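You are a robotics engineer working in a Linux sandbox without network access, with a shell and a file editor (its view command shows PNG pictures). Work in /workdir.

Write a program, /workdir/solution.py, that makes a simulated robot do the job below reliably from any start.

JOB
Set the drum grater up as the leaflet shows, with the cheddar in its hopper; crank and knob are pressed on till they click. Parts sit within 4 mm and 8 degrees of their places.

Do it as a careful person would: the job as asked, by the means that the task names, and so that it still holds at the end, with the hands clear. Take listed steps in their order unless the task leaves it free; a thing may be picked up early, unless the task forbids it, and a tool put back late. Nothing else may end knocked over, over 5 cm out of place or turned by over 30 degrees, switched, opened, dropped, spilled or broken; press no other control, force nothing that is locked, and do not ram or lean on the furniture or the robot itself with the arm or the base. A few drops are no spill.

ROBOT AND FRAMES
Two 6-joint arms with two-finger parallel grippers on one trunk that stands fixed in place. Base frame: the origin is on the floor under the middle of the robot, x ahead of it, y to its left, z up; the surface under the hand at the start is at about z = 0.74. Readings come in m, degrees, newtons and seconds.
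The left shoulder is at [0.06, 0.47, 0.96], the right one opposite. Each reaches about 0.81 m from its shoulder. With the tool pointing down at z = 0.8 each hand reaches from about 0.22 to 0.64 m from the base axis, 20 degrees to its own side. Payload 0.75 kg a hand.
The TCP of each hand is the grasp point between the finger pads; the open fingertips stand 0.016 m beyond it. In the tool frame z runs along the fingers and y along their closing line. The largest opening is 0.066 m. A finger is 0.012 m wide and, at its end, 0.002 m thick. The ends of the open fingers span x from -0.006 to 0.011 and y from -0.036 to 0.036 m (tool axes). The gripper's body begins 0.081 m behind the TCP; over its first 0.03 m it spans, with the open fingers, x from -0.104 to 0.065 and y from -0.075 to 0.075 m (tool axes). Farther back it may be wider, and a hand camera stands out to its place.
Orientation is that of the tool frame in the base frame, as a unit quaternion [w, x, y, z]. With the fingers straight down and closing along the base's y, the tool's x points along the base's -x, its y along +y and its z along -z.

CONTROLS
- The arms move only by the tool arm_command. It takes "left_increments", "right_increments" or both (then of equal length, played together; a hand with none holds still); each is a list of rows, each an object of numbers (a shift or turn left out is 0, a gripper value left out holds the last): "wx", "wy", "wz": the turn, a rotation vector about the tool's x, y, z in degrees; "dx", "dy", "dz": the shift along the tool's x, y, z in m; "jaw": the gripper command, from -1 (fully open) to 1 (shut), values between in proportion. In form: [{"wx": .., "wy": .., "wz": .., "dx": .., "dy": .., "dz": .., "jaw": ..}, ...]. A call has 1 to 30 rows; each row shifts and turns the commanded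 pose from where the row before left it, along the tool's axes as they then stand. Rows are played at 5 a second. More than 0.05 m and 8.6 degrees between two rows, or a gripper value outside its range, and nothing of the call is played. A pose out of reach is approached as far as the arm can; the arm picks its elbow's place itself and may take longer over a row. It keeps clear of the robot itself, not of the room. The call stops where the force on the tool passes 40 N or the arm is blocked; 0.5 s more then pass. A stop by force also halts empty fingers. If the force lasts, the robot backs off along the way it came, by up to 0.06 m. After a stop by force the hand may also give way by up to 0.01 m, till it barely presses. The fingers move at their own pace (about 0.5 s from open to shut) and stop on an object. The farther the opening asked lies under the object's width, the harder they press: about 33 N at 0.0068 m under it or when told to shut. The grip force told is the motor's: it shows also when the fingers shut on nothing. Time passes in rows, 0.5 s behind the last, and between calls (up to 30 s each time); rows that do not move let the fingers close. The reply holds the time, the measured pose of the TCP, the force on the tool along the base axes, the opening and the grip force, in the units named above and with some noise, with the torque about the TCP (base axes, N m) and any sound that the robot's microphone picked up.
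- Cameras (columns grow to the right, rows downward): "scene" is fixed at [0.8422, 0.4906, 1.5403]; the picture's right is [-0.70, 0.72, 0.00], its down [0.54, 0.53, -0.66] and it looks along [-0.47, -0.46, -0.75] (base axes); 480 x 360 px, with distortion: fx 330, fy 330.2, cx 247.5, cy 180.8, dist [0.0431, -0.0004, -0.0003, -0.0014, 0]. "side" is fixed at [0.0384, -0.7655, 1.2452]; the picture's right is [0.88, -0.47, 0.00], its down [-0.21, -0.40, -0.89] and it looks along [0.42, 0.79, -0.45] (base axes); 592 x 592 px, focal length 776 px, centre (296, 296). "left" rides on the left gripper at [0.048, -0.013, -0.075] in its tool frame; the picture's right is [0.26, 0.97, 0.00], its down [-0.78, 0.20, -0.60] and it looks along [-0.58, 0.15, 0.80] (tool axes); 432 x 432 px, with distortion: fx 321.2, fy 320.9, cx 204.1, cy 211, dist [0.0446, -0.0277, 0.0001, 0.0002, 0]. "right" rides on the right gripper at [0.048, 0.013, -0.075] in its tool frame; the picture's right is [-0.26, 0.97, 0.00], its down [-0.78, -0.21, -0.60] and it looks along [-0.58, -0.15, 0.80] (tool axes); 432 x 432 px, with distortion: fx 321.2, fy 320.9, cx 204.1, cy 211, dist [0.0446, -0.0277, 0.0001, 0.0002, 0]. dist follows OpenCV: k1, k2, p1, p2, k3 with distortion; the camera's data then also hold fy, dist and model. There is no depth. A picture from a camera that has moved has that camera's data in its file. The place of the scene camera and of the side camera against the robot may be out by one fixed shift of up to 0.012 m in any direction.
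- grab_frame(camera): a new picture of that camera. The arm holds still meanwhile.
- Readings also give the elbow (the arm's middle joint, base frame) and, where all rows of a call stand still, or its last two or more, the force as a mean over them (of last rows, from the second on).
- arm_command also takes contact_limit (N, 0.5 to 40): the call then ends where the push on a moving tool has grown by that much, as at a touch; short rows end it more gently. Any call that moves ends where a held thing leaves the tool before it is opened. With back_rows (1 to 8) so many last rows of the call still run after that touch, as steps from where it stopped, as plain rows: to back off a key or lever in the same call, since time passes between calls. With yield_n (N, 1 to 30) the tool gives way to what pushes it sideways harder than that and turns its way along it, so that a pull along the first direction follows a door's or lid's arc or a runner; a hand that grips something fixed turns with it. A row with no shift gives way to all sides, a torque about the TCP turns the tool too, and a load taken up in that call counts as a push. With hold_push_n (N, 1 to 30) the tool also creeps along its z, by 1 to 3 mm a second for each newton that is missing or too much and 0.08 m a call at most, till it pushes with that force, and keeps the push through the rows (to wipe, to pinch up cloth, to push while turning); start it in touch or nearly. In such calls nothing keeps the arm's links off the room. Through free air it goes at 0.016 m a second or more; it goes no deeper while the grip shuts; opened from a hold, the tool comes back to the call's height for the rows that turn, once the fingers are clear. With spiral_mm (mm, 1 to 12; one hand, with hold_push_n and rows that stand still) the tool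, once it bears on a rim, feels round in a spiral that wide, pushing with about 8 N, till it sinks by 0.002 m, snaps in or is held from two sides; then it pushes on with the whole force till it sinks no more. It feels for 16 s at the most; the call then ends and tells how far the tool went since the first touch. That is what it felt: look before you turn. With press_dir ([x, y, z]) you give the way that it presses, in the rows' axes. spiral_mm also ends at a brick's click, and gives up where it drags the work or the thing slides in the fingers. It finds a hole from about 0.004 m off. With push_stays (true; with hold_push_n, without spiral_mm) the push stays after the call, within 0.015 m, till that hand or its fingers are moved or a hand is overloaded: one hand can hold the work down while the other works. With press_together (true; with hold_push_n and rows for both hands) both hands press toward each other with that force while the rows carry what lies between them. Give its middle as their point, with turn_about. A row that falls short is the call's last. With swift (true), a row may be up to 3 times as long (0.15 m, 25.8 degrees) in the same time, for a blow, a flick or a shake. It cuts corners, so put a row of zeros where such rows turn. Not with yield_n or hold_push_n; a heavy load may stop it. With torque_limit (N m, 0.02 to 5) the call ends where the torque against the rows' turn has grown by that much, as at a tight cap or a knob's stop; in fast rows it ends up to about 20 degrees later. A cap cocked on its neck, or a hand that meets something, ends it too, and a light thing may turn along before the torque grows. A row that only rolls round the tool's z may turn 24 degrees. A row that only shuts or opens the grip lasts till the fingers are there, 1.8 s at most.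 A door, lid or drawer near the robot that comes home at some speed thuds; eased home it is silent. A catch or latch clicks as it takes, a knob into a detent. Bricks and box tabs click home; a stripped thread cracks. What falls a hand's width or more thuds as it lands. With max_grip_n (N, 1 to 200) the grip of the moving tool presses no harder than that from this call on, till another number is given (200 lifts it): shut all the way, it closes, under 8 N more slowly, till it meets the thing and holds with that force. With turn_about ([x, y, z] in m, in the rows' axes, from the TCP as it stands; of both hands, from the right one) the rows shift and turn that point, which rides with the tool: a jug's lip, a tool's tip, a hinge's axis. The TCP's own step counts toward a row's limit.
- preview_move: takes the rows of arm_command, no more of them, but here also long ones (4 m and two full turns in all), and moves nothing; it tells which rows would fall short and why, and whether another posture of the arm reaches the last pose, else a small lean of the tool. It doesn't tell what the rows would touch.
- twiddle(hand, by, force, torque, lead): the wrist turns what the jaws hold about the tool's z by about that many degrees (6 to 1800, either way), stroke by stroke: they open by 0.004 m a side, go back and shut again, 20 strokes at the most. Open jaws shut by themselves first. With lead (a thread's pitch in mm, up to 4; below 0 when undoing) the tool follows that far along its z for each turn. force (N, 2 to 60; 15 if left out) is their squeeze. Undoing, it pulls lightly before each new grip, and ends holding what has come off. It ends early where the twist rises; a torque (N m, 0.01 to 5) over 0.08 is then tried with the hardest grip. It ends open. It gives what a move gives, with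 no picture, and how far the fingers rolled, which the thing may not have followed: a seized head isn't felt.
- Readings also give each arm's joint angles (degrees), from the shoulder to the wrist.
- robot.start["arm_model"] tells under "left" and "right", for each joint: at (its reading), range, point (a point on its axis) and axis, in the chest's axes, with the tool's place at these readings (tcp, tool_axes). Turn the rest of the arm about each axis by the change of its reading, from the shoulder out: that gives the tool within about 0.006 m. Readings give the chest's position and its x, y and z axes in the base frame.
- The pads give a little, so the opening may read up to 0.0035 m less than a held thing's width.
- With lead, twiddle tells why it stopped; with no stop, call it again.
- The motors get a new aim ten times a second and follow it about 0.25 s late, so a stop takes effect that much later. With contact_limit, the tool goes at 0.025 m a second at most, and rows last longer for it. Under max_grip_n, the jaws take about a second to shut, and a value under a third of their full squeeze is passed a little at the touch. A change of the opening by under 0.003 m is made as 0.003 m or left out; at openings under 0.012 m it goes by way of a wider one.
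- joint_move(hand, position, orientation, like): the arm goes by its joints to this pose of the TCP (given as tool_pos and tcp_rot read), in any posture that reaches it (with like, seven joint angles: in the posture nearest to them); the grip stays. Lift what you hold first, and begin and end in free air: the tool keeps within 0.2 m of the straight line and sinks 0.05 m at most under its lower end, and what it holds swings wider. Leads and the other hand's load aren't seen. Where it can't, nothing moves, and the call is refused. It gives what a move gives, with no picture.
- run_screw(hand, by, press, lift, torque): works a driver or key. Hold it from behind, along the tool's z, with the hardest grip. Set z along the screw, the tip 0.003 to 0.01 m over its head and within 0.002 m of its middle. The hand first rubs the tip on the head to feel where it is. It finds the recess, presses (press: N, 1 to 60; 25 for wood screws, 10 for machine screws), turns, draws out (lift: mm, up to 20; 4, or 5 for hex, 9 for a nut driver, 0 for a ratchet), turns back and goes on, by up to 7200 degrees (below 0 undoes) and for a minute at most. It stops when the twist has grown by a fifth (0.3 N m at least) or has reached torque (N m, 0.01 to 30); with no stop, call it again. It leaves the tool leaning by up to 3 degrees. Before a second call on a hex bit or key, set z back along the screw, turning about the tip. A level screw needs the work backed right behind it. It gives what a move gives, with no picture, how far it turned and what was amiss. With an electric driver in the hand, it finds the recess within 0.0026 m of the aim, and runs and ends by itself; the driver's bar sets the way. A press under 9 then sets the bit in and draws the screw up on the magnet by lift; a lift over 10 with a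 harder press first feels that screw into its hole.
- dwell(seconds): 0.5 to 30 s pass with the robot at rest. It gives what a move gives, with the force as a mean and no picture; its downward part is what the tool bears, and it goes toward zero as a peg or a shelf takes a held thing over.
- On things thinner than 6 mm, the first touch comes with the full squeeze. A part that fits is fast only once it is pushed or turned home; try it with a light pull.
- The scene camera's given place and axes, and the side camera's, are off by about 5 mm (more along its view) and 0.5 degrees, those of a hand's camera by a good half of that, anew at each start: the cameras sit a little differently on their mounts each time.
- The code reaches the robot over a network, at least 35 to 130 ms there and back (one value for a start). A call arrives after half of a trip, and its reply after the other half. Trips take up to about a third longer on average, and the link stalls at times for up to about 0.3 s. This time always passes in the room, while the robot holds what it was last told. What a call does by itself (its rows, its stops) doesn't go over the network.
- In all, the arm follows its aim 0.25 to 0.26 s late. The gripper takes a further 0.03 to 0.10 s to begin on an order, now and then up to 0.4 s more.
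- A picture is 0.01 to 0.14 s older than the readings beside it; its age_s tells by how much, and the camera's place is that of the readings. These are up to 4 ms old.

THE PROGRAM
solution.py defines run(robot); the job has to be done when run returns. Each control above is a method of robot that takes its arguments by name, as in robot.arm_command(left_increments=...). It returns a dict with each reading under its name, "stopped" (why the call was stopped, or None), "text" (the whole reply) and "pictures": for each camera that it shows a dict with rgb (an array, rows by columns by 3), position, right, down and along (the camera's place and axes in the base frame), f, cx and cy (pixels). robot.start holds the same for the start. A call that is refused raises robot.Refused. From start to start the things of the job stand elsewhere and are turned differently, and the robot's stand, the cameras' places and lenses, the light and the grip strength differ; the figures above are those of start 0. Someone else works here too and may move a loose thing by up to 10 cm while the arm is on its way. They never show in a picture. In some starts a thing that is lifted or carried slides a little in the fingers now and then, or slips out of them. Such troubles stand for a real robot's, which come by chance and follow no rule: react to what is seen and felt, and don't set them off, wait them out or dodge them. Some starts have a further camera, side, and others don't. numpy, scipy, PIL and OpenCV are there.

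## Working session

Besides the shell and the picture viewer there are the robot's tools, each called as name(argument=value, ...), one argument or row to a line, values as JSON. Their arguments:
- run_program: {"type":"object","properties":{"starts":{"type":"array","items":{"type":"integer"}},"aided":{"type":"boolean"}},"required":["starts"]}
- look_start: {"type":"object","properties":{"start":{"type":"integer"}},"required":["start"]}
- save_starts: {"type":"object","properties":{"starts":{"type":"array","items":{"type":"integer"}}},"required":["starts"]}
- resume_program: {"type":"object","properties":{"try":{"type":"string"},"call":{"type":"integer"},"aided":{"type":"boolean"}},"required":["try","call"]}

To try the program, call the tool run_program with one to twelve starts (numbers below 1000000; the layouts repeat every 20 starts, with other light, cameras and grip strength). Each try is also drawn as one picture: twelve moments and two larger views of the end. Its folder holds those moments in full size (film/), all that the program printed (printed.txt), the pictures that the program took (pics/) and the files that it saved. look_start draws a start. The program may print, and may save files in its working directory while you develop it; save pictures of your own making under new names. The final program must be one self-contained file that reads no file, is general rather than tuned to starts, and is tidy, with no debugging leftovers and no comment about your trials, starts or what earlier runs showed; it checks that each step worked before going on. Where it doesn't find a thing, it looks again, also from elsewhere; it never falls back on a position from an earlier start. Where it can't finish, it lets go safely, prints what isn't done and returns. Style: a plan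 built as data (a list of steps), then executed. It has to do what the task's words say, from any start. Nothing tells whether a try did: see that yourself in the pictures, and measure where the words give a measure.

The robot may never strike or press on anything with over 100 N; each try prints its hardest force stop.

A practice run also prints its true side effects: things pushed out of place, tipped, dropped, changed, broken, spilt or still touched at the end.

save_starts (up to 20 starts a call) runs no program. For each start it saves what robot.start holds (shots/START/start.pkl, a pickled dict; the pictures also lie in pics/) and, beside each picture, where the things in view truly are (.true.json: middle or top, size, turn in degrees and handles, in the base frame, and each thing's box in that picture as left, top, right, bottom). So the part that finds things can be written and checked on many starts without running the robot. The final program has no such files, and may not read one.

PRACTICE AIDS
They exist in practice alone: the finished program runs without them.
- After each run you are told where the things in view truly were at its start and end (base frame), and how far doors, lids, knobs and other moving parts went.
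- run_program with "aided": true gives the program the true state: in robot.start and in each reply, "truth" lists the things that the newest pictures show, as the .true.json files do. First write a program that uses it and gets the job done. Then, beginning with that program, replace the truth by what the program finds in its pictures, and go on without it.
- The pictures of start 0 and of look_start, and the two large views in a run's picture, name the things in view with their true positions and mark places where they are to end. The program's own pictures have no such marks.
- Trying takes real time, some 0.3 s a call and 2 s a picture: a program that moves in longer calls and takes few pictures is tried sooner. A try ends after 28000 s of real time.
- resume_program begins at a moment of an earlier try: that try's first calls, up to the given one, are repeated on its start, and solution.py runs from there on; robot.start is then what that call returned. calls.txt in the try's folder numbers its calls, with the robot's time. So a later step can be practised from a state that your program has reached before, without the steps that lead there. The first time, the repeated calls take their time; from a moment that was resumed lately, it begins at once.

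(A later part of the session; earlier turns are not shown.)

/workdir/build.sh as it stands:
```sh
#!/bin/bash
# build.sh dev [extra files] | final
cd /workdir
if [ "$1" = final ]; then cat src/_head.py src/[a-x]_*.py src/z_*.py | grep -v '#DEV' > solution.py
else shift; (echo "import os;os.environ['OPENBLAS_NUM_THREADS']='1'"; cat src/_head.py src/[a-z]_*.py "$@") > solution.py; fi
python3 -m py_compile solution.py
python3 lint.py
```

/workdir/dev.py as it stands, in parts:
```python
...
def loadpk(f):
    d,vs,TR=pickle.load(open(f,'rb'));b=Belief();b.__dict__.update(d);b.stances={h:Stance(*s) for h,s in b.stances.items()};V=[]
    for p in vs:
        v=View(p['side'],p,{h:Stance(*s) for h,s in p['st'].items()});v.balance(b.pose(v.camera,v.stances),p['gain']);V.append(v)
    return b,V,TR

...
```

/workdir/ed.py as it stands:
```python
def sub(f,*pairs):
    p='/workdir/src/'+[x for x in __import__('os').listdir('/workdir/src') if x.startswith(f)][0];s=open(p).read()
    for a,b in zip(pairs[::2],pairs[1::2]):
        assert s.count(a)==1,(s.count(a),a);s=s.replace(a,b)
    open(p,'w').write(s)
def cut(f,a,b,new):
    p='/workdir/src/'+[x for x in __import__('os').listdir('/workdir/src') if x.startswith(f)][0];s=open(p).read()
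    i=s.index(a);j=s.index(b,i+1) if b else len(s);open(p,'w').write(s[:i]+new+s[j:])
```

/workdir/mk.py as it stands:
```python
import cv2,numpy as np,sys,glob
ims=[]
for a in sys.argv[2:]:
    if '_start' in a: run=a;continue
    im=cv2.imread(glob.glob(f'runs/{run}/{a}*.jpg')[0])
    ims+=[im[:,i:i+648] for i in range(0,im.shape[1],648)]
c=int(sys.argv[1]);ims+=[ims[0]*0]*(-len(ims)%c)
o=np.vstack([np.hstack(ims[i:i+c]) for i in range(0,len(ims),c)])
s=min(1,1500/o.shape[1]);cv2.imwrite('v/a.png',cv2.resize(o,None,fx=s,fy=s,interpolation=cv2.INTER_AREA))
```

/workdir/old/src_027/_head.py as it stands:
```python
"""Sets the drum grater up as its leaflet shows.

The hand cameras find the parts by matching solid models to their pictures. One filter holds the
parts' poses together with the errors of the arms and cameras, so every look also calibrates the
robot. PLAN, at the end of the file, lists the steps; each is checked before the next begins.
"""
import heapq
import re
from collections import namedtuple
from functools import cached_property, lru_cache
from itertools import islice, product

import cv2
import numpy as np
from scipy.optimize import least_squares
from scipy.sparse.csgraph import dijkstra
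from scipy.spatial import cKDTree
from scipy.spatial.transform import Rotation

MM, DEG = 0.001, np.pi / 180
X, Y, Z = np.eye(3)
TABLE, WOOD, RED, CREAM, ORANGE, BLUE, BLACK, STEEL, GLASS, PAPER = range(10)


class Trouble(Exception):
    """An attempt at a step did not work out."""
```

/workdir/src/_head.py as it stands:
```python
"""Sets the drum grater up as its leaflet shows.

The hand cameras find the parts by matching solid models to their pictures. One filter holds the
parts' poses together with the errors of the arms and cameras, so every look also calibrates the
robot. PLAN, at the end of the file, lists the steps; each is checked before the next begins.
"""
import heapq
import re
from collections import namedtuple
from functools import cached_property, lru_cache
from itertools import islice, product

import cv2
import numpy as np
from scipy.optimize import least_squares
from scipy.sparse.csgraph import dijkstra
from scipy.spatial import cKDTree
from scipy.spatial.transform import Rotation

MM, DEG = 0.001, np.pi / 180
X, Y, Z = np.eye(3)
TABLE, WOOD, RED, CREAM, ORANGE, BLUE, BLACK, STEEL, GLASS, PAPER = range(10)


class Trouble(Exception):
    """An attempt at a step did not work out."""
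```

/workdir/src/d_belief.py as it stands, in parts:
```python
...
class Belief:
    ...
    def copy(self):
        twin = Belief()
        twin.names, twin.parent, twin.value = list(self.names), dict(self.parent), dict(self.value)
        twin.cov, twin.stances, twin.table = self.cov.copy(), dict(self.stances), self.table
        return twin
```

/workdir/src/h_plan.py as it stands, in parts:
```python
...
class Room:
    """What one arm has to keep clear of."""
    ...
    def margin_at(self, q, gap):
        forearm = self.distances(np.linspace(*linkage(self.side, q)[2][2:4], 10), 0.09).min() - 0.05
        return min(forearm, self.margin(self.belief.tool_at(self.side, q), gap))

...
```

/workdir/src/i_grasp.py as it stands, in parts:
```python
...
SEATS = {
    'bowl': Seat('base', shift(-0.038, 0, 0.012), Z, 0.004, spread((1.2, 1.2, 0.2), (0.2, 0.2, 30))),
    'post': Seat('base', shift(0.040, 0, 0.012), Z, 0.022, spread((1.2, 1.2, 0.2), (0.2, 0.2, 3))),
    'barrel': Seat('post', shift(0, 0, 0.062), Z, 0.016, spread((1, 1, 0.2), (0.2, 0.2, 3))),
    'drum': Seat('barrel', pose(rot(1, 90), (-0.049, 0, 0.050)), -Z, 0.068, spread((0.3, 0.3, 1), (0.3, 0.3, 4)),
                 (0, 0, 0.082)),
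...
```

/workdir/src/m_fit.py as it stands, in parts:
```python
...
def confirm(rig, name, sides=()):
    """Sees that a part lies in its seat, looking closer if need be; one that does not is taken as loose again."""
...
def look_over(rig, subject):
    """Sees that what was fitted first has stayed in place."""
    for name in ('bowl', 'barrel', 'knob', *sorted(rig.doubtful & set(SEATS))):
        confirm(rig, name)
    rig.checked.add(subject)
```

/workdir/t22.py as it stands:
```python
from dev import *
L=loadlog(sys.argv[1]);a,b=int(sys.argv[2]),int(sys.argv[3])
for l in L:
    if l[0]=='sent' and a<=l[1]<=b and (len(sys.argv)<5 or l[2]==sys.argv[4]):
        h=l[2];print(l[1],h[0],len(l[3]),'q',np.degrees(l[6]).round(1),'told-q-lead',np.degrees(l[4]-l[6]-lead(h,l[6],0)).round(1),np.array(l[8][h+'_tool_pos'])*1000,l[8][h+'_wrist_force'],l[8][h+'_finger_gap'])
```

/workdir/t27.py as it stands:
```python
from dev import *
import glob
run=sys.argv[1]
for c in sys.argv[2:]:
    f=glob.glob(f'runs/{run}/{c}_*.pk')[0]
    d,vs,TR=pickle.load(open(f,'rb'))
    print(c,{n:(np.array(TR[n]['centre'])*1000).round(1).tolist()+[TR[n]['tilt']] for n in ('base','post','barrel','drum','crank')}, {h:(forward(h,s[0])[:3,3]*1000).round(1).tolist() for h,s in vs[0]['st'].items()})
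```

```bash
cd /workdir && python3 - <<'E'
from ed import *
sub('_head',"import islice, product","import dropwhile, islice, product")
sub('d_',"""        return twin
""","""        return twin

    def adopt(self, twin):
        self.names, self.parent, self.value, self.cov = twin.names, twin.parent, twin.value, twin.cov
""")
sub('m_',"""    for name in ('bowl', 'barrel', 'knob', *sorted(rig.doubtful & set(SEATS))):
        confirm(rig, name)
""","""    for name in ('bowl', 'barrel', 'knob'):
        confirm(rig, name)
    for name in sorted(rig.doubtful & set(SEATS)):
        confirm(rig, name)
""")
E
./build.sh dev; cat lint.py | head -30
```

```text
import symtable,builtins,sys,ast,re
src=open('/workdir/solution.py').read();top=symtable.symtable(src,'s','exec');G={s.get_name() for s in top.get_symbols() if s.is_assigned() or s.is_imported() or s.is_namespace()};used=set()
def walk(t):
    for s in t.get_symbols():
        n=s.get_name()
        if s.is_referenced() and (s.is_global() or t is top):
            used.add(n)
            if n not in G and not hasattr(builtins,n): print('undefined',n,'in',t.get_name())
        if len(sys.argv)>1 and t is not top and str(t.get_type()).lower().endswith('function') and s.is_local() and not s.is_referenced() and n!='_' and not any(n in [x.get_name() for x in c.get_symbols()] for c in t.get_children()): print('unused local',n,'in',t.get_name())
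    for c in t.get_children(): walk(c)
walk(top)
if len(sys.argv)>1: print('unused',G-used-{'run'});print('long',[(i+1,len(l)) for i,l in enumerate(src.split('\n')) if len(l)>120])
```

run_program(
  starts=[6,8,10,11,12,14],
  aided=true,
)

```text
start 6: the program crashed; ended at 1711 s after 586 calls; force stops 0; side effects: none; picture: runs/028_start6/film.png
truly, at the start (base frame, m): grater base middle [0.424, 0.051, 0.757], turned -70.0 degrees; grater post middle [0.381, -0.351, 0.791], turned -129.0 degrees; grater barrel middle [0.354, 0.246, 0.798], turned 142.0 degrees; grating drum middle [0.308, 0.368, 0.779], turned 90.0 degrees; grater hopper middle [0.524, -0.227, 0.763], turned -93.0 degrees; cheddar block middle [0.505, -0.331, 0.756], turned -30.0 degrees; grater pusher middle [0.343, -0.278, 0.782], turned 178.0 degrees; small blue bowl middle [0.421, 0.436, 0.775], turned 25.0 degrees; grater crank middle [0.296, -0.127, 0.764], turned 0.0 degrees; grater knob middle [0.283, -0.209, 0.764], turned 0.0 degrees; prep board middle [0.349, -0.217, 0.746], turned -90.0 degrees; grater leaflet middle [0.624, 0.055, 0.873], turned -90.0 degrees; prep board middle [0.366, 0.32, 0.75], turned -90.0 degrees
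truly, at the end (base frame, m): grater base middle [0.398, 0.018, 0.757], turned -90.0 degrees; grater post middle [0.399, -0.022, 0.791], turned 90.0 degrees; grater barrel middle [0.263, -0.049, 0.784], turned -94.0 degrees; grating drum middle [0.4, 0.064, 0.798], turned 101.0 degrees; grater hopper middle [0.524, -0.227, 0.763], turned -93.0 degrees; cheddar block middle [0.505, -0.331, 0.756], turned -30.0 degrees; grater pusher middle [0.343, -0.278, 0.782], turned 178.0 degrees; small blue bowl middle [0.398, 0.056, 0.775], turned 160.0 degrees; grater crank middle [0.296, -0.127, 0.764], turned 0.0 degrees; grater knob middle [0.283, -0.209, 0.764], turned 0.0 degrees; prep board middle [0.366, 0.32, 0.75], turned -90.0 degrees; prep board middle [0.349, -0.217, 0.746], turned -90.0 degrees
Trouble: the drum does not go in
Trouble: the grater is no longer as it was
Trouble: the barrel is not seen in its seat
Trouble: there is no way to handle the barrel
Trouble: there is no way to handle the barrel
Trouble: the arm is held up
Trouble: there is no way to handle the barrel
Trouble: there is no place to look from
Trouble: there is no way to handle the barrel
Trouble: the drum is nowhere in sight
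Trouble: there is no way to handle the barrel
Traceback (most recent call last):
  File "solution.py", line 2551, in run
    dev_score(rig)  #DEV
    ~~~~~~~~~^^^^^
  File "solution.py", line 2439, in dev_score
    say('SCORE base',TR['base']['yaw'],' | '.join(out),'roll',dev_roll(rig.belief),rig.clicked)
                                                              ~~~~~~~~^^^^^^^^^^^^
  File "solution.py", line 2429, in dev_roll
    T=b.pose('drum');t=DEV['truth'].get('drum');mine=(np.degrees(np.arctan2(T[2,0],T[2,1]))+45)%90-45
  File "solution.py", line 536, in pose
    return self.locate(name, stances)[0]
           ~~~~~~~~~~~^^^^^^^^^^^^^^^
  File "solution.py", line 530, in locate
    T, A = self.locate(name[0] if name[1] == 'mount' else self.parent[name], stances)
                                                          ~~~~~~~~~~~^^^^^^
KeyError: 'drum'

start 8: the program ran to its end; ended at 964 s after 446 calls; force stops 0; side effects: none; picture: runs/028_start8/film.png
truly, at the start (base frame, m): grater base middle [0.531, 0.049, 0.757], turned -88.0 degrees; grater post middle [0.549, -0.119, 0.791], turned -112.0 degrees; grater barrel middle [0.542, 0.209, 0.798], turned -22.0 degrees; grating drum middle [0.379, 0.342, 0.779], turned 91.0 degrees; grater hopper middle [0.483, -0.213, 0.778], turned -174.0 degrees; cheddar block middle [0.352, -0.286, 0.773], turned 90.0 degrees; grater pusher middle [0.624, -0.233, 0.761], turned -177.0 degrees; small blue bowl middle [0.53, 0.399, 0.775], turned 39.0 degrees; grater crank middle [0.389, -0.138, 0.764], turned 1.0 degrees; grater knob middle [0.377, -0.22, 0.764], turned 1.0 degrees; prep board middle [0.443, -0.227, 0.746], turned -89.0 degrees; prep board middle [0.438, 0.296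, 0.75], turned -89.0 degrees
truly, at the end (base frame, m): grater base middle [0.388, 0.032, 0.757], turned -96.0 degrees; grater post middle [0.384, -0.008, 0.791], turned -96.0 degrees; grater barrel middle [0.384, -0.011, 0.86], turned -96.0 degrees; grating drum middle [0.384, -0.01, 0.863], turned 155.0 degrees; grater hopper middle [0.384, -0.007, 0.922], turned -6.0 degrees; cheddar block middle [0.383, -0.007, 0.909], turned -6.0 degrees; grater pusher middle [0.383, -0.007, 0.96], turned 174.0 degrees; small blue bowl middle [0.393, 0.069, 0.775], turned -127.0 degrees; grater crank middle [0.379, -0.065, 0.832], turned 147.0 degrees; grater knob middle [0.378, -0.077, 0.801], turned -6.0 degrees; prep board middle [0.438, 0.296, 0.75], turned -89.0 degrees; prep board middle [0.444, -0.227, 0.746], turned -89.0 degrees
Trouble: no clear way was found
Trouble: no clear way was found
Trouble: no clear way was found
The grater is set up.

start 10: the program ran to its end; ended at 982 s after 458 calls; force stops 0; side effects: none; picture: runs/028_start10/film.png
truly, at the start (base frame, m): grater base middle [0.463, 0.153, 0.757], turned -105.0 degrees; grater post middle [0.549, -0.023, 0.762], turned -90.0 degrees; grater barrel middle [0.39, 0.32, 0.798], turned -21.0 degrees; grating drum middle [0.324, 0.475, 0.779], turned 84.0 degrees; grater hopper middle [0.444, -0.142, 0.778], turned 59.0 degrees; cheddar block middle [0.341, -0.18, 0.773], turned -44.0 degrees; grater pusher middle [0.456, -0.219, 0.782], turned -92.0 degrees; small blue bowl middle [0.484, 0.535, 0.775], turned -73.0 degrees; grater crank middle [0.343, -0.034, 0.764], turned -2.0 degrees; grater knob middle [0.327, -0.115, 0.764], turned -2.0 degrees; prep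 board middle [0.393, -0.125, 0.746], turned -92.0 degrees; prep board middle [0.376, 0.421, 0.75], turned -96.0 degrees; grater leaflet middle [0.675, 0.155, 0.873], turned -90.0 degrees
truly, at the end (base frame, m): grater base middle [0.384, 0.123, 0.757], turned -91.0 degrees; grater post middle [0.384, 0.083, 0.791], turned -1.0 degrees; grater barrel middle [0.384, 0.079, 0.86], turned -91.0 degrees; grating drum middle [0.384, 0.079, 0.863], turned 12.0 degrees; grater hopper middle [0.384, 0.084, 0.922], turned 179.0 degrees; cheddar block middle [0.386, 0.082, 0.909], turned 89.0 degrees; grater pusher middle [0.385, 0.084, 0.96], turned -91.0 degrees; small blue bowl middle [0.385, 0.16, 0.775], turned -129.0 degrees; grater crank middle [0.383, 0.024, 0.832], turned 11.0 degrees; grater knob middle [0.383, 0.012, 0.801], turned -1.0 degrees; prep board middle [0.376, 0.421, 0.75], turned -96.0 degrees
The grater is set up.

start 11: the program ran to its end; ended at 1078 s after 542 calls; force stops 0; side effects: none; picture: runs/028_start11/film.png
truly, at the start (base frame, m): grater base middle [0.499, 0.042, 0.757], turned 96.0 degrees; grater post middle [0.499, -0.196, 0.791], turned 134.0 degrees; grater barrel middle [0.366, 0.243, 0.798], turned -81.0 degrees; grating drum middle [0.39, 0.371, 0.779], turned 83.0 degrees; grater hopper middle [0.475, -0.279, 0.778], turned 105.0 degrees; cheddar block middle [0.347, -0.3, 0.773], turned 130.0 degrees; grater pusher middle [0.624, -0.306, 0.761], turned 57.0 degrees; small blue bowl middle [0.543, 0.451, 0.772], turned 144.0 degrees; grater crank middle [0.396, -0.127, 0.764], turned 0.0 degrees; grater knob middle [0.383, -0.209, 0.764], turned 0.0 degrees; prep board middle [0.441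, 0.316, 0.75], turned -97.0 degrees; prep board middle [0.449, -0.217, 0.746], turned -90.0 degrees; grater leaflet middle [0.72, 0.039, 0.873], turned -91.0 degrees
truly, at the end (base frame, m): grater base middle [0.386, 0.032, 0.757], turned -93.0 degrees; grater post middle [0.384, -0.008, 0.791], turned 177.0 degrees; grater barrel middle [0.384, -0.012, 0.86], turned -94.0 degrees; grating drum middle [0.384, -0.012, 0.863], turned 8.0 degrees; grater hopper middle [0.384, -0.008, 0.922], turned -4.0 degrees; cheddar block middle [0.383, -0.007, 0.909], turned -4.0 degrees; grater pusher middle [0.383, -0.008, 0.96], turned 86.0 degrees; small blue bowl middle [0.388, 0.069, 0.775], turned -19.0 degrees; grater crank middle [0.38, -0.068, 0.832], turned 26.0 degrees; grater knob middle [0.379, -0.079, 0.801], turned -4.0 degrees; prep board middle [0.441, 0.316, 0.75], turned -97.0 degrees; prep board middle [0.449, -0.217, 0.746], turned -90.0 degrees
Trouble: the arm stopped: stopped in row 3 (left hand): the held thing left the tool; the commanded pose is now the measured one
Trouble: the base is no longer where it was
Trouble: the arm stopped: out of reach
Trouble: the grater is no longer as it was
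Trouble: the arm stopped: out of reach
The grater is set up.

start 12: the program ran to its end; ended at 977 s after 462 calls; force stops 0; side effects: none; picture: runs/028_start12/film.png
truly, at the start (base frame, m): grater base middle [0.481, 0.009, 0.757], turned -99.0 degrees; grater post middle [0.484, -0.102, 0.763], turned 175.0 degrees; grater barrel middle [0.398, 0.393, 0.798], turned -176.0 degrees; grating drum middle [0.304, 0.318, 0.779], turned 93.0 degrees; grater hopper middle [0.469, -0.355, 0.778], turned 61.0 degrees; cheddar block middle [0.317, -0.317, 0.773], turned 114.0 degrees; grater pusher middle [0.389, -0.371, 0.782], turned 8.0 degrees; small blue bowl middle [0.318, 0.165, 0.775], turned -179.0 degrees; grater crank middle [0.349, -0.173, 0.764], turned -5.0 degrees; grater knob middle [0.33, -0.253, 0.764], turned -5.0 degrees; prep board middle [0.395, -0.267, 0.746], turned -95.0 degrees; prep board middle [0.364, 0.273, 0.75], turned -87.0 degrees; grater leaflet middle [0.673, 0.016, 0.873], turned -93.0 degrees
truly, at the end (base frame, m): grater base middle [0.382, 0.03, 0.757], turned -94.0 degrees; grater post middle [0.379, -0.01, 0.791], turned 176.0 degrees; grater barrel middle [0.379, -0.014, 0.86], turned -94.0 degrees; grating drum middle [0.379, -0.014, 0.863], turned 165.0 degrees; grater hopper middle [0.38, -0.01, 0.922], turned -4.0 degrees; cheddar block middle [0.38, -0.01, 0.909], turned -4.0 degrees; grater pusher middle [0.381, -0.009, 0.96], turned -94.0 degrees; small blue bowl middle [0.385, 0.068, 0.775], turned -33.0 degrees; grater crank middle [0.375, -0.07, 0.832], turned 165.0 degrees; grater knob middle [0.374, -0.081, 0.801], turned -4.0 degrees; prep board middle [0.364, 0.273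, 0.75], turned -87.0 degrees; prep board middle [0.394, -0.268, 0.746], turned -95.0 degrees
The grater is set up.

start 14: the program ran to its end; ended at 893 s after 418 calls; force stops 0; side effects: none; picture: runs/028_start14/film.png
truly, at the start (base frame, m): grater base middle [0.478, 0.089, 0.757], turned -103.0 degrees; grater post middle [0.434, -0.109, 0.791], turned 127.0 degrees; grater barrel middle [0.504, 0.318, 0.798], turned -142.0 degrees; grating drum middle [0.35, 0.434, 0.779], turned 83.0 degrees; grater hopper middle [0.528, -0.159, 0.775], turned -136.0 degrees; cheddar block middle [0.431, -0.195, 0.773], turned -58.0 degrees; grater pusher middle [0.445, -0.258, 0.782], turned -91.0 degrees; small blue bowl middle [0.365, 0.293, 0.775], turned -56.0 degrees; grater crank middle [0.341, -0.084, 0.764], turned 4.0 degrees; grater knob middle [0.334, -0.167, 0.764], turned 5.0 degrees; prep board middle [0.402, 0.379, 0.75], turned -97.0 degrees; prep board middle [0.401, -0.17, 0.746], turned -86.0 degrees; grater leaflet middle [0.671, 0.1, 0.873], turned -92.0 degrees
truly, at the end (base frame, m): grater base middle [0.375, 0.074, 0.757], turned -93.0 degrees; grater post middle [0.373, 0.034, 0.791], turned 176.0 degrees; grater barrel middle [0.373, 0.03, 0.86], turned -93.0 degrees; grating drum middle [0.373, 0.03, 0.863], turned 175.0 degrees; grater hopper middle [0.373, 0.034, 0.922], turned -93.0 degrees; cheddar block middle [0.373, 0.035, 0.909], turned 87.0 degrees; grater pusher middle [0.372, 0.033, 0.96], turned 87.0 degrees; small blue bowl middle [0.378, 0.112, 0.775], turned 108.0 degrees; grater crank middle [0.37, -0.025, 0.832], turned 175.0 degrees; grater knob middle [0.368, -0.037, 0.801],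 turned -3.0 degrees; prep board middle [0.402, 0.379, 0.75], turned -97.0 degrees
The grater is set up.
```

```bash
cd /workdir && cp -r src old/src_028 && cat > sm.sh <<'E'
#!/bin/bash
r=$1; shift
for s in "$@"; do echo "--- $s"; grep -e SCORE -e MISS -e TROUBLE -e SWING -e RIVAL -e '^doubt' runs/${r}_start$s/log.txt | sed -E 's/([0-9]\.[0-9]{2})[0-9]+/\1/g; s/the arm stopped: //' | cut -c1-230 | uniq -c | sed -E 's/^ +1 //; s/^ +//' | tr '\n' ';'; echo; done
E
chmod +x sm.sh; ./sm.sh 028 6 8 10 11 12 14; grep -v -e bearings -e choose -e steer -e track runs/028_start6/log.txt | awk '/state drum/{n++} n>=2' | head -62 | cut -c1-170
```

```text
--- 6
7 MISS drum 1;TROUBLE 219 the drum does not go in ;doubt drum;TROUBLE 258 the grater is no longer as it was ;doubt barrel;TROUBLE 263 the barrel is not seen in its seat ;doubt base;doubt bowl;doubt hopper;doubt barrel;RIVAL barrel 0.25 0.39 ((0.05), (77.70));TROUBLE 334 there is no way to handle the barrel ;RIVAL barrel 0.25 0.35 ((0.03), (69.25));RIVAL barrel 0.24 0.48 ((0.02), (101.67));TROUBLE 385 there is no way to handle the barrel ;doubt drum;TROUBLE 397 the arm is held up ;TROUBLE 403 there is no way to handle the barrel ;doubt drum;RIVAL drum 0.25 0.46 ((0.04), (160.16));TROUBLE 439 there is no place to look from ;TROUBLE 454 there is no way to handle the barrel ;doubt crank;doubt drum;TROUBLE 557 the drum is nowhere in sight ;doubt pusher;RIVAL barrel 0.25 0.38 ((0.06), (78.78));TROUBLE 583 there is no way to handle the barrel ;
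--- 8
SWING -3.24 ((-3.1), 3);SWING 0.35 ((-0.0), 0);TROUBLE 413 no clear way was found ;TROUBLE 414 no clear way was found ;TROUBLE 415 no clear way was found ;SCORE base -96.0 bowl 1,1,0 | post 0,0,0 y0 | barrel -1,1,0 y0 | drum -2,0,-1 | crank -2,1,-1 | knob -2,1,-1 | hopper -1,0,0 y0 | cheddar -1,-1,0 y0 | pusher -1,-1,-0 y0 roll ((0.1), 0) {'crank', 'knob'};
--- 10
MISS post 1;SWING 3.52 ((3.3), 3);SWING 0.02 ((0.2), 0);SCORE base -91.0 bowl 1,0,0 | post -0,1,0 y0 | barrel -0,1,0 y0 | drum -1,1,-1 | crank -1,1,-1 | knob -0,1,-1 | hopper -1,1,0 y0 | cheddar 1,3,0 y0 t2 | pusher -1,2,-0 y0 t2 roll ((0.3), 1) {'crank', 'knob'};
--- 11
TROUBLE 58 stopped in row 3 (left hand): the held thing left the tool; the commanded pose is now the measured one ;TROUBLE 61 the base is no longer where it was ;doubt base;TROUBLE 105 out of reach ;TROUBLE 122 the grater is no longer as it was ;doubt base;MISS drum 1;SWING 2.44 ((2.4), 3);SWING -0.01 ((0.1), 1);TROUBLE 524 out of reach ;SCORE base -93.0 bowl 1,0,0 | post 0,0,0 y0 | barrel 0,0,0 y-1 | drum -0,0,-1 | crank 0,-1,-1 | knob -0,-1,-1 | hopper 0,0,0 y-1 | cheddar -1,-1,0 y-1 | pusher 0,-1,-0 y-1 roll ((0.3), 1) {'knob', 'crank'};
--- 12
RIVAL post 0.25 0.43 ((0.01), (24.57));RIVAL post 0.25 0.38 ((0.03), (34.28));RIVAL post 0.25 0.44 ((0.00), (148.97));MISS post 1;MISS barrel 1;SWING 2.80 ((2.3), 2);SWING -0.06 ((-0.1), 1);SCORE base -94.0 bowl -0,0,0 | post 0,-0,0 y0 | barrel 0,0,0 y0 | drum -0,0,-1 | crank 0,-0,-1 | knob -0,-0,-1 | hopper 0,1,0 y0 | cheddar 0,1,0 y0 | pusher -1,2,-0 y0 roll ((-0.1), 1) {'knob', 'crank'};
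--- 14
SWING -3.10 ((-2.7), 3);SWING 1.83 ((1.5), 1);SWING -1.04 ((-1.1), 1);SCORE base -93.0 bowl -0,1,0 | post 0,0,0 y-1 | barrel 0,0,0 y0 | drum -0,0,-1 | crank -1,0,-1 | knob -0,-1,-1 | hopper 0,0,0 y0 | cheddar -1,0,0 y0 t3 | pusher 1,-1,-0 y0 t3 roll ((-1.4), 1) {'crank', 'knob'};
== state drum call 152 t 371.8 cpu 97 wall 439
 observe 156 ['left', 'right'] lost [] barrel[ 1.  -0.7  0.3] tilt 0.2/0 drum[0.2 0.2 1.1] tilt 90.6/91
 observe 159 ['left', 'right'] lost [] barrel[ 1.  -0.9  0.3] tilt 0.4/0 drum[0.3 0.  0.8] tilt 90.4/91
   stroke [-2.18  0.    0.   -2.21  2.7   0.  ] [ 0.04  1.   -0.02]
   short drum 0.068 [-1.1  -0.37  7.77] [ 4.8  1.2 -0.4]
   given way [ 0.15 -2.61  0.49  2.81  0.9  -0.27]
 observe 167 ['left', 'right'] lost [] barrel[0.4 0.  0.4] tilt 0.7/1 drum[ 0.6 -0.7 -0.2] tilt 89.1/89
   stroke [-2.54  0.    0.   -2.32  3.47  0.  ] [ 0.08  1.   -0.03]
   short drum 0.021 [-8.62  0.27 -2.1 ] [ 6.9 14.5  2.4]
MISS drum 1
 observe 177 ['left', 'right'] lost [] barrel[ 0.1 -0.2  0.6] tilt 1.2/2 drum[-0.1  0.2  0.4] tilt 89.0/89
   stroke [-2.27  0.    0.   -1.87  3.24  0.  ] [ 0.08  1.   -0.05]
   short drum 0.021 [-6.97 -0.12 -0.81] [ 7.7 15.3  1.6]
MISS drum 1
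 observe 182 ['left', 'right'] lost [] barrel[-0.  -0.4  0.6] tilt 1.7/2 drum[-0.2 -0.3  0.5] tilt 88.9/89
   stroke [-2.28  0.    0.   -1.76  3.32  0.  ] [ 0.08  1.   -0.06]
   short drum 0.021 [-7.15 -1.   -1.42] [ 6.6 17.1  0.1]
MISS drum 1
 observe 186 ['left', 'right'] lost [] barrel[ 0.5 -0.1 -0.1] tilt 2.6/3 drum[ 0.1 -0.3  0.3] tilt 88.7/89
   stroke [-2.17  0.    0.   -1.58  3.25  0.  ] [ 0.07  1.   -0.08]
   short drum 0.021 [-5.48  0.05 -1.42] [ 6.  15.4  2.4]
MISS drum 1
 observe 196 ['left', 'right'] lost [] barrel[-0.3 -0.7  0.1] tilt 2.9/3 drum[ 0.1 -0.6 -0.1] tilt 88.4/89
   stroke [-2.37  0.    0.   -1.63  3.59  0.  ] [ 0.07  1.   -0.09]
   short drum 0.021 [-8.09 -0.23 -1.88] [10.7 15.7  2.4]
MISS drum 1
 observe 206 ['left', 'right'] lost [] barrel[-0.4  0.1  0.1] tilt 3.0/3 drum[0.1 0.2 0.6] tilt 88.0/88
   stroke [-2.97  0.    0.    0.    4.16 -3.08] [0.12 1.   0.21]
   short drum 0.021 [-7.76  0.17 -3.26] [ 6.2 24.4  2.6]
MISS drum 1
 observe 216 ['left', 'right'] lost [] barrel[-0.6  0.3 -0.4] tilt 4.3/6 drum[-0.3 -0.7  0.8] tilt 87.8/88
   stroke [-2.55  0.    0.    0.    3.68 -2.56] [0.08 1.   0.13]
   short drum 0.021 [-6.31  1.35 -2.59] [ 6.4 23.3  4.4]
MISS drum 1
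TROUBLE 219 the drum does not go in 
== state drum call 220 t 467.1 cpu 104 wall 564
doubt drum
plan drum [(0), (12)] left [(0.0), (1.51)] tool [-0.06 -0.68 -0.73] [-0.32 -0.56 -0.76] 0.0552
 observe 222 ['left'] lost [] barrel[6.4 1.3 1.6] tilt 4.3/0 drum[-0.6  0.9  0.2] tilt 87.0/87
   advance drum 0.002 [ 3.12  1.48  5.37  0.47 -0.32 -0.25] [-4.5 -0.6 10.4]
 examine 231 drum True drum[-0.1  1.5 -0. ] tilt 92.5/93
 shaft 233 ((-3.1), 0)
FIT drum 540.1 30.9
plan drum [(0), (1)] left [(1.81), (3.22)] tool [-0.39 -0.63 -0.67] [-0.03 -0.78 -0.62] 0.058
 observe 236 ['left'] lost [] barrel[6.4 1.2 1.6] tilt 4.3/0 drum[-0.2  1.2  0.1] tilt 92.5/93
 gripped drum 0.0559 0.058 32.7
 observe 242 ['left'] lost [] barrel[6.4 1.2 1.6] tilt 4.3/0 drum[ 0.6 -0.4  3. ] tilt 89.6/93
plan drum [(0), (1)] left [(0.0), (3.09)] tool [-0.4  -0.63 -0.67] [-0.04 -0.75 -0.66] 0.0559
== state drum call 242 t 520.3 cpu 111 wall 612
 observe 246 ['left', 'right'] lost [] barrel[5.7 0.6 1.6] tilt 4.3/0 drum[ 1.5 -0.8  5.2] tilt 89.9/95
 observe 249 ['left', 'right'] lost [] barrel[5.  1.1 1.6] tilt 4.3/0 drum[ 0.  -0.4  3.5] tilt 90.2/94
   stroke [-1.79  0.    0.   -1.69  2.3   0.  ] [ 0.04  1.   -0.05]
   short drum 0.068 [ 0.37 -0.44  7.49] [ 1.   1.7 -1.5]
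   given way [-3.38 -2.38  0.33  0.21 -3.42 -5.73]
 observe 257 ['left', 'right'] lost [] barrel[ 3.  31.1  0.6] tilt 4.3/8 drum[ 1.8 -2.9  3.7] tilt 91.6/97
TROUBLE 258 the grater is no longer as it was 
== state drum call 259 t 544.9 cpu 115 wall 646
doubt barrel
 examine 263 barrel False barrel[ 4.1 19.1  1.6] tilt 4.3/0
TROUBLE 263 the barrel is not seen in its seat 
doubt base
 slab base[ 1.6 -0.4  1.6] tilt 0.1/0
```

```bash
cd /workdir && grep -v -e bearings -e choose runs/028_start6/log.txt | awk '/state drum call 152/{n++} n>=1' | sed -n 9,36p | cut -c1-150; cat t28.py; ls runs/028_start6 | grep -E '^1[5-9][0-9]_.*pk' | tr '\n' ' '; python3 t27.py 028_start6 159 167 177 182 | cut -c1-330
```

```text
   stroke [-2.18  0.    0.   -2.21  2.7   0.  ] [ 0.04  1.   -0.02]
   short drum 0.068 [-1.1  -0.37  7.77] [ 4.8  1.2 -0.4]
   given way [ 0.15 -2.61  0.49  2.81  0.9  -0.27]
  track drum 0.72/120 rival 0.72 [0.6  0.57] [ 0.32  0.97  0.96 -1.58  0.02 -1.38] [0.51 4.94]
 observe 167 ['left', 'right'] lost [] barrel[0.4 0.  0.4] tilt 0.7/1 drum[ 0.6 -0.7 -0.2] tilt 89.1/89
   steer [-0.89  0.57 -2.87  0.89  0.64  0.89]
   steer [ 0.03  1.1  -2.54  0.94 -0.02  1.69]
   steer [-1.47  0.05 -3.21  0.75  1.08  0.42]
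   steer [-2.03 -0.12 -2.93  0.69  1.27  0.42]
   steer [-2.16 -0.03 -2.95  0.68  1.29  0.44]
   steer [-2.02 -0.01 -2.84  0.68  1.26  0.45]
   stroke [-2.54  0.    0.   -2.32  3.47  0.  ] [ 0.08  1.   -0.03]
   short drum 0.021 [-8.62  0.27 -2.1 ] [ 6.9 14.5  2.4]
MISS drum 1
  track drum 0.75/112 rival 0.74 [0.54 0.56] [ 0.23  0.12  0.16 -1.31  0.03 -0.33] [0.12 4.34]
 observe 177 ['left', 'right'] lost [] barrel[ 0.1 -0.2  0.6] tilt 1.2/2 drum[-0.1  0.2  0.4] tilt 89.0/89
   steer [ 0.65  0.89 -0.81  0.84 -0.71  0.88]
   steer [-0.1   0.47 -1.54  0.81 -0.24  0.38]
   stroke [-2.27  0.    0.   -1.87  3.24  0.  ] [ 0.08  1.   -0.05]
   short drum 0.021 [-6.97 -0.12 -0.81] [ 7.7 15.3  1.6]
MISS drum 1
  track drum 0.75/111 rival 0.75 [0.56 0.58] [ 0.05 -0.12 -0.03 -1.21  0.01  0.  ] [0.08 2.2 ]
 observe 182 ['left', 'right'] lost [] barrel[-0.  -0.4  0.6] tilt 1.7/2 drum[-0.2 -0.3  0.5] tilt 88.9/89
   steer [ 0.33  0.13 -1.62  0.91 -0.42  0.92]
   stroke [-2.28  0.    0.   -1.76  3.32  0.  ] [ 0.08  1.   -0.06]
   short drum 0.021 [-7.15 -1.   -1.42] [ 6.6 17.1  0.1]
MISS drum 1
  track drum 0.76/109 rival 0.76 [0.54 0.56] [ 0.11  0.1  -0.26 -1.4   0.02  0.05] [ 0.05 17.58]
from dev import *
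import glob
# zoomed crops round a point of a part:  t28.py run part x,y,z half calls...
run=sys.argv[1];part=sys.argv[2];p=np.array(eval(sys.argv[3]))*MM;half=float(sys.argv[4])*MM;ims=[]
for c in sys.argv[5:]:
    b,V,TR=loadpk(glob.glob(f'runs/{run}/{c}_*.pk')[0])
    for v in V:
        T=b.pose(part,v.stances);C=b.pose(v.camera,v.stances);x=apply(inv(C),apply(T,p))
        if x[2]<0.02: continue
        u=x[:2]/x[2]*v.focal+v.centre;s=200/(half/x[2]*v.focal[0])
        im=(255*np.clip(v.rgb[:,:,::-1]/200.,0,1)**.6).astype(np.uint8)
        o=cv2.warpAffine(im,np.array([[s,0,200-s*u[0]],[0,s,200-s*u[1]]]),(400,400),flags=cv2.INTER_CUBIC)[::-1,::-1].copy()
        cv2.putText(o,c+v.side[0],(5,20),0,.6,(0,255,0),1);ims.append(o)
while len(ims)%4: ims.append(ims[0]*0)
cv2.imwrite('v/a.png',np.vstack([np.hstack(ims[i:i+4]) for i in range(0,len(ims),4)]))
152_obs_drum.pk 156_obs_drum.pk 159_obs_drum.pk 164_given.pk 167_obs_drum.pk 177_obs_drum.pk 182_obs_drum.pk 186_obs_drum.pk 196_obs_drum.pk 159 {'base': [396.0, 37.0, 757.0, 0], 'post': [397.0, -3.0, 791.0, 0], 'barrel': [397.0, -7.0, 860.0, 0], 'drum': [397.0, 64.0, 862.0, 91], 'crank': [296.0, -127.0, 764.0, 90]} {'left': [393.7, 121.7, 866.1], 'right': [333.0, 58.2, 908.4]}
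167 {'base': [396.0, 37.0, 757.0, 0], 'post': [397.0, -3.0, 791.0, 1], 'barrel': [398.0, -7.0, 860.0, 1], 'drum': [399.0, 21.0, 864.0, 89], 'crank': [296.0, -127.0, 764.0, 90]} {'left': [397.6, 76.8, 865.5], 'right': [333.9, 57.9, 908.8]}
177 {'base': [396.0, 37.0, 757.0, 0], 'post': [397.0, -3.0, 791.0, 2], 'barrel': [399.0, -7.0, 860.0, 2], 'drum': [400.0, 18.0, 864.0, 89], 'crank': [296.0, -127.0, 764.0, 90]} {'left': [399.2, 74.1, 866.2], 'right': [334.1, 56.9, 909.9]}
182 {'base': [396.0, 37.0, 757.0, 0], 'post': [398.0, -3.0, 791.0, 2], 'barrel': [400.0, -7.0, 860.0, 2], 'drum': [401.0, 19.0, 864.0, 89], 'crank': [296.0, -127.0, 764.0, 90]} {'left': [399.7, 74.8, 866.4], 'right': [334.0, 56.6, 910.1]}
```

```bash
cd /workdir && python3 mk.py 1 028_start6 167
```

```text
(no output)
```

View /workdir/v/a.png

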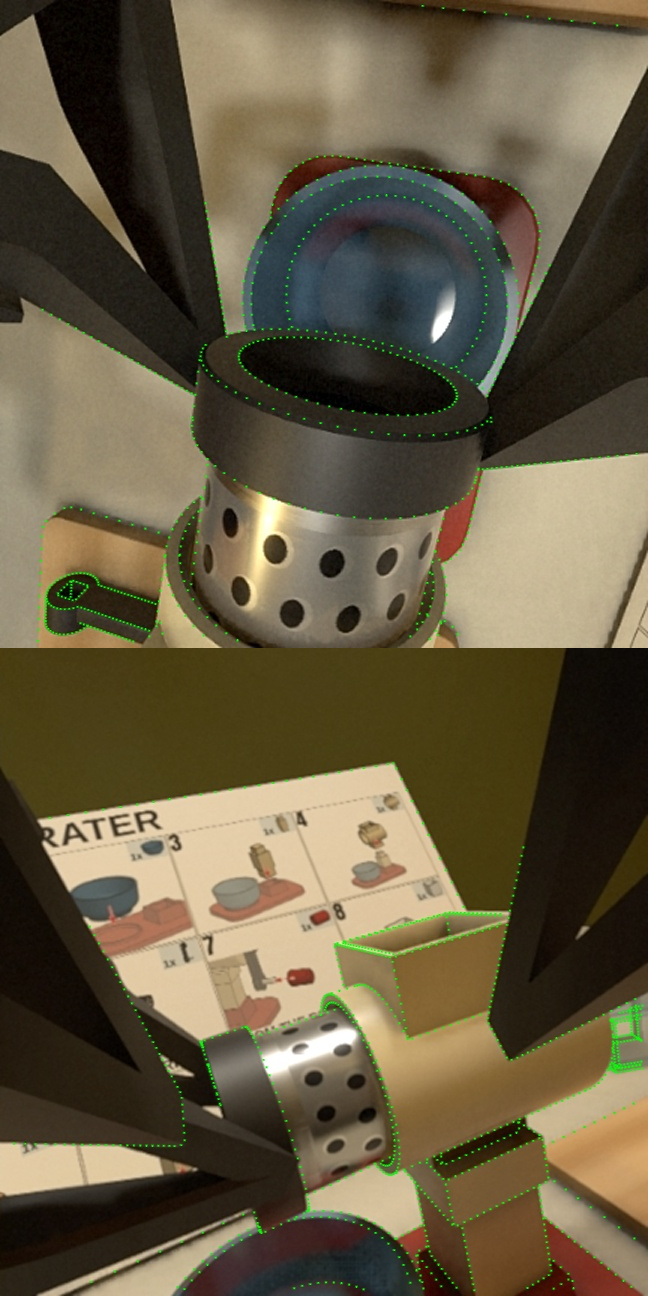

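```bash
cd /workdir && python3 - <<'E'
from dev import *
import glob,re,collections
for run,c in (('028_start6','159'),('028_start6','167'),('028_start6','177'),('027_start5','184')):
    b,V,TR=loadpk(glob.glob(f'runs/{run}/{c}_*.pk')[0]);b.stances=V[0].stances;s=b.stances['right']
    print(run,c,round(Room(b,'right',b.things).margin_at(s.q,s.gap)*1000,1))
st=collections.defaultdict(list)
for f in glob.glob('runs/02[78]_*/log.txt'):
    last=None
    for l in open(f):
        if 'bearings' in l: last=l
        m=re.match(r" observe \d+ \['left', 'right'\] lost \[\] (\w+)\[.*? (\w+)\[",l)
        if m:
            x=re.search(m[1]+r':([\d.]+)/(\d+)',last)
            if x: st[m[2],m[1]].append((float(x[1]),int(x[2])))
for k,v in st.items(): v=sorted(v);print(k,len(v),v[:6],v[len(v)//2])
E
grep -v -e bearings -e choose -e track runs/028_start11/log.txt | grep -B4 -e 'TROUBLE 105' -e 'TROUBLE 122' -e 'TROUBLE 524' | cut -c1-260; grep -v -e bearings -e choose -e track runs/028_start8/log.txt | grep -B4 -A1 -e 'TROUBLE 413' | cut -c1-200
```

```text
028_start6 159 24.8
028_start6 167 -0.8
028_start6 177 -1.2
027_start5 184 34.0
('bowl', 'base') 37 [(0.26, 141), (0.57, 157), (0.6, 135), (0.61, 133), (0.61, 146), (0.63, 147)] (0.7, 106)
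('post', 'base') 39 [(0.66, 60), (0.67, 47), (0.67, 60), (0.67, 102), (0.69, 67), (0.7, 80)] (0.75, 89)
('barrel', 'post') 38 [(0.72, 33), (0.76, 39), (0.77, 26), (0.81, 29), (0.82, 41), (0.83, 42)] (0.87, 30)
('drum', 'barrel') 61 [(0.26, 146), (0.29, 101), (0.42, 141), (0.43, 125), (0.54, 102), (0.62, 140)] (0.8, 142)
('crank', 'drum') 49 [(0.53, 98), (0.54, 86), (0.58, 81), (0.62, 91), (0.63, 78), (0.63, 89)] (0.72, 105)
('knob', 'crank') 33 [(0.67, 22), (0.67, 77), (0.7, 95), (0.7, 97), (0.71, 70), (0.71, 73)] (0.74, 74)
('hopper', 'barrel') 27 [(0.69, 142), (0.71, 248), (0.72, 220), (0.73, 165), (0.73, 210), (0.74, 180)] (0.76, 158)
('cheddar', 'hopper') 27 [(0.47, 190), (0.5, 181), (0.51, 205), (0.51, 214), (0.52, 135), (0.53, 197)] (0.56, 138)
('pusher', 'hopper') 27 [(0.49, 87), (0.55, 62), (0.56, 102), (0.56, 117), (0.57, 75), (0.57, 91)] (0.62, 69)
   drag [-12.58  -4.73  -0.    -0.     0.     3.33] [-9.74 -3.71  1.42] [ 6.98  4.54 -9.04 -0.35 13.21 21.64] [ 173.32 -544.59   -5.86  143.66   33.55   85.28] [6.7 0.6 0.7]
   drag [-12.58  -4.73  -0.    -0.     0.     3.33] [-9.74 -3.71  1.42] [ 7.11  4.61 -9.19 -0.4  13.46 22.03] [ 176.06 -553.75   -5.86  146.15   34.01   86.74] [ 14.7 -12.6   1. ]
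   drag [-12.55  -4.69  -0.    -0.     0.     3.27] [-9.74 -3.69  1.45] [ 7.21  4.67 -9.32 -0.41 13.67 22.26] [ 178.53 -561.64   -5.8   148.27   34.51   87.97] [ 8.4  1.  -0.2]
  !! 105 None left hand out of reach, approached as far as the arm can: row 3 (row 3: joint 2 at its end (1 is at the shoulder); short by 0.009 m and 3.0 degrees)
TROUBLE 105 the arm stopped: out of reach 
--
 observe 118 ['left'] lost [] base[-39.3  15.1   1.6] tilt 0.0/0 bowl[0.7 1.2 0.6] tilt 21.1/21
plan bowl [(0), (1)] left [(0.0), (1.5)] tool [-0.05 -0.14 -0.99] [ 0.12 -0.19 -0.98] 0.0026
== state bowl call 118 t 219.7 cpu 58 wall 287
 observe 122 ['left', 'right'] lost [] base[-39.3  15.1   1.6] tilt 0.0/0 bowl[-0.3  1.   0.9] tilt 0.1/0
TROUBLE 122 the grater is no longer as it was 
--
FIT bowl 0.8 0.2
 examine 523 barrel True barrel[ 0.1 -0.   0.6] tilt 0.1/0
FIT barrel 0.7 0.6
  !! 524 None right hand out of reach, approached as far as the arm can: row 13 (row 13: the arm would meet the robot's body; short by 0.004 m and 6.0 degrees)
TROUBLE 524 the arm stopped: out of reach 
 gripped pusher 0.0427 0.044 33.6
 observe 412 ['right'] lost [] hopper[-1.2  0.1  0.4] tilt 0.7/0 pusher[ 0.2 -0.5  0.7] tilt 82.3/83
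plan pusher [(0), (1)] right [(0.0), (1.82)] tool [ 0.3   0.01 -0.95] [ 0.98 -0.11  0.18] 0.0427
== state pusher call 412 t 856.3 cpu 164 wall 861
TROUBLE 413 no clear way was found 
== state pusher call 414 t 869.7 cpu 171 wall 878
```

```bash
cd /workdir && grep -v -e bearings -e choose -e track -e steer runs/028_start11/log.txt | awk '/TROUBLE 58/{p=1} p{print} /state bowl/{exit}' | cut -c1-175 | awk 'NR<22 || NR>40'; grep -B3 'TROUBLE 58' runs/028_start11/log.txt | cut -c1-175; python3 t22.py 028_start11 78 86 left | cut -c1-200
```

```text
TROUBLE 58 the arm stopped: stopped in row 3 (left hand): the held thing left the tool; the commanded pose is now the measured one 
== state base call 59 t 128.4 cpu 52 wall 220
stroke left 9 9 [ 0.11 -0.33 -0.94] [-50.54  -2.78   0.    -0.     0.    71.96]
 observe 61 ['left'] lost ['base'] base[-83.    0.1   1.5] tilt 0.1/0
TROUBLE 61 the base is no longer where it was 
== state base call 62 t 132.9 cpu 52 wall 224
doubt base
 slab base[ 0.4 -0.6  1.8] tilt 0.0/0
stroke left 10 10 [ 0.1  -0.33 -0.94] [-133.88   -1.94   -0.     -0.      0.     72.76]
 observe 68 ['left'] lost [] base[ 0.3 -0.8  1.9] tilt 0.0/0
 gripped base 0.0427 0.041 32.9
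   drag [-133.83   -1.74   -0.     -0.     -0.     72.77] [-0.02 -0.   -0.  ] [-0.05  0.05  0.03 -0.18  0.18 -0.11] [ 1.73 -1.06  0.36  0.82  0.54 -0.11] [ 6.8 -6.   0.6]
   drag [-133.4    -4.4    -0.     -0.      0.     69.54] [-1.5  -1.32  1.15] [ 0.78 -0.33  0.79  0.1   0.12  3.61] [-33.85  17.05   5.27  -1.72  -7.54   4.05] [ 20.8 -14.4   
   drag [-127.95   -8.42   -0.     -0.      0.     63.31] [-2.36 -1.69  1.51] [ 1.25 -0.21  0.6   0.41  0.44  3.33] [-25.77   6.37   4.97   0.41  -4.89   3.77] [ 22.2 -12.    
   drag [-121.04  -11.78   -0.     -0.      0.     56.97] [-2.6  -1.91  1.5 ] [ 1.63 -0.27  0.7   0.51  0.31  2.92] [-31.41  10.67   4.48  -1.26  -6.3    2.88] [ 24.  -13.2  -
   drag [-113.34  -13.81   -0.     -0.      0.     51.36] [-3.05 -2.13  1.64] [ 1.85 -0.18  0.52  0.52  0.45  2.94] [-26.08   2.87   3.88   0.59  -5.13   3.28] [ 20.6 -10.6  -
   drag [-103.95  -13.93   -0.     -0.      0.     45.73] [-3.91 -2.31  1.82] [ 1.76 -0.08  0.38  0.83  0.57  2.24] [-18.66  -1.56   3.27   1.02  -2.51   2.39] [ 20.9 -10.1   
   drag [-95.22 -14.68  -0.    -0.     0.    40.64] [-4.19 -2.49  1.84] [ 1.87 -0.01  0.22  0.7   0.65  2.43] [-15.54  -7.64   2.54   2.67  -2.31   3.23] [ 21.9 -11.6  -1.4]
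   drag [-84.52 -14.34  -0.    -0.     0.    35.36] [-4.27 -2.56  1.79] [1.75 0.08 0.01 0.73 0.69 1.91] [ -8.34 -14.15   1.88   4.    -0.46   3.23] [12.9 -4.4 -2.2]
   drag [-72.96 -13.79  -0.    -0.     0.    30.56] [-5.02 -2.73  1.6 ] [ 1.6   0.3  -0.29  0.54  0.58  1.94] [ -0.35 -24.54  -1.45   6.19   0.3    4.36] [ 2.4 10.8 -2.5]
   drag [-59.01 -12.98  -0.    -0.     0.    25.17] [-5.77 -2.95  1.27] [ 1.23  0.5  -0.55  0.56  0.15  1.07] [  9.18 -31.5   -5.12   6.79   2.19   3.96] [-6.5 21.1 -1.6]
   drag [-12.55  -4.69  -0.    -0.     0.     3.27] [-9.74 -3.69  1.45] [ 7.21  4.67 -9.32 -0.41 13.67 22.26] [ 178.53 -561.64   -5.8   148.27   34.51   87.97] [ 8.4  1.  -0.2
  !! 105 None left hand out of reach, approached as far as the arm can: row 3 (row 3: joint 2 at its end (1 is at the shoulder); short by 0.009 m and 3.0 degrees)
TROUBLE 105 the arm stopped: out of reach 
== state bowl call 106 t 193.4 cpu 54 wall 268
  bearings right board:0.81/25 crank:0.82/16 pusher:0.79/17 post:0.76/40 hopper:0.55/24 left:0.86/36
  track base 0.29/131 rival 0.70 [0.18 0.66] [ 2.37 -0.31  0.    0.   -0.   -5.18] [7.95 9.76]
 slab base[ 0.  -0.8  1.5] tilt 0.1/0
TROUBLE 58 the arm stopped: stopped in row 3 (left hand): the held thing left the tool; the commanded pose is now the measured one 
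78 l 3 q [ 53.3  50.1  69.  -15.1  43.3  27.6] told-q-lead [1.7 0.1 0.  0.7 0.7 1.9] [443.   15.3 775. ] [12.9, -4.4, -2.2] 0.0432
79 l 3 q [ 54.8  50.1  68.9 -17.7  45.   35.3] told-q-lead [ 1.6  0.3 -0.3  0.5  0.6  1.9] [434.7  12.7 775.9] [2.4, 10.8, -2.5] 0.0428
80 l 3 q [ 56.5  50.2  68.4 -20.   47.4  43.4] told-q-lead [ 1.2  0.5 -0.6  0.6  0.1  1.1] [424.6  10.  776.7] [-6.5, 21.1, -1.6] 0.0427
81 l 3 q [ 57.8  50.7  67.2 -21.4  49.9  49.7] told-q-lead [ 1.2  0.6 -0.5  0.2  0.1  1.6] [417.5   7.2 777.7] [-5.3, 23.2, -0.4] 0.0425
82 l 3 q [ 59.   51.2  66.1 -22.8  52.2  56. ] told-q-lead [ 1.3  0.7 -0.8  0.3  0.4  1.6] [411.1   4.6 778.4] [0.7, 11.7, -0.8] 0.0423
83 l 3 q [ 60.1  51.9  64.5 -23.9  54.8  61.7] told-q-lead [ 1.3  0.7 -0.8  0.5  0.5  1.5] [405.5   2.1 779.4] [-5.8, 23.7, -0.9] 0.0423
84 l 3 q [ 61.1  52.5  63.4 -24.7  57.2  66.7] told-q-lead [ 1.3  0.9 -1.1  0.7  0.8  1.6] [399.    0.1 780.3] [-4.3, 23.3, -1.0] 0.0422
85 l 3 q [ 61.8  53.2  61.8 -25.   59.4  69.8] told-q-lead [ 1.6  0.9 -1.3  0.6  1.1  2.8] [395.1  -1.8 780.9] [-5.2, 25.6, -1.4] 0.042
86 l 3 q [ 61.9  53.4  61.5 -25.   59.8  70.2] told-q-lead [ 2.5  1.5 -2.4  0.4  3.   5.9] [394.5  -2.3 781.1] [-4.9, 25.0, -0.7] 0.042
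```

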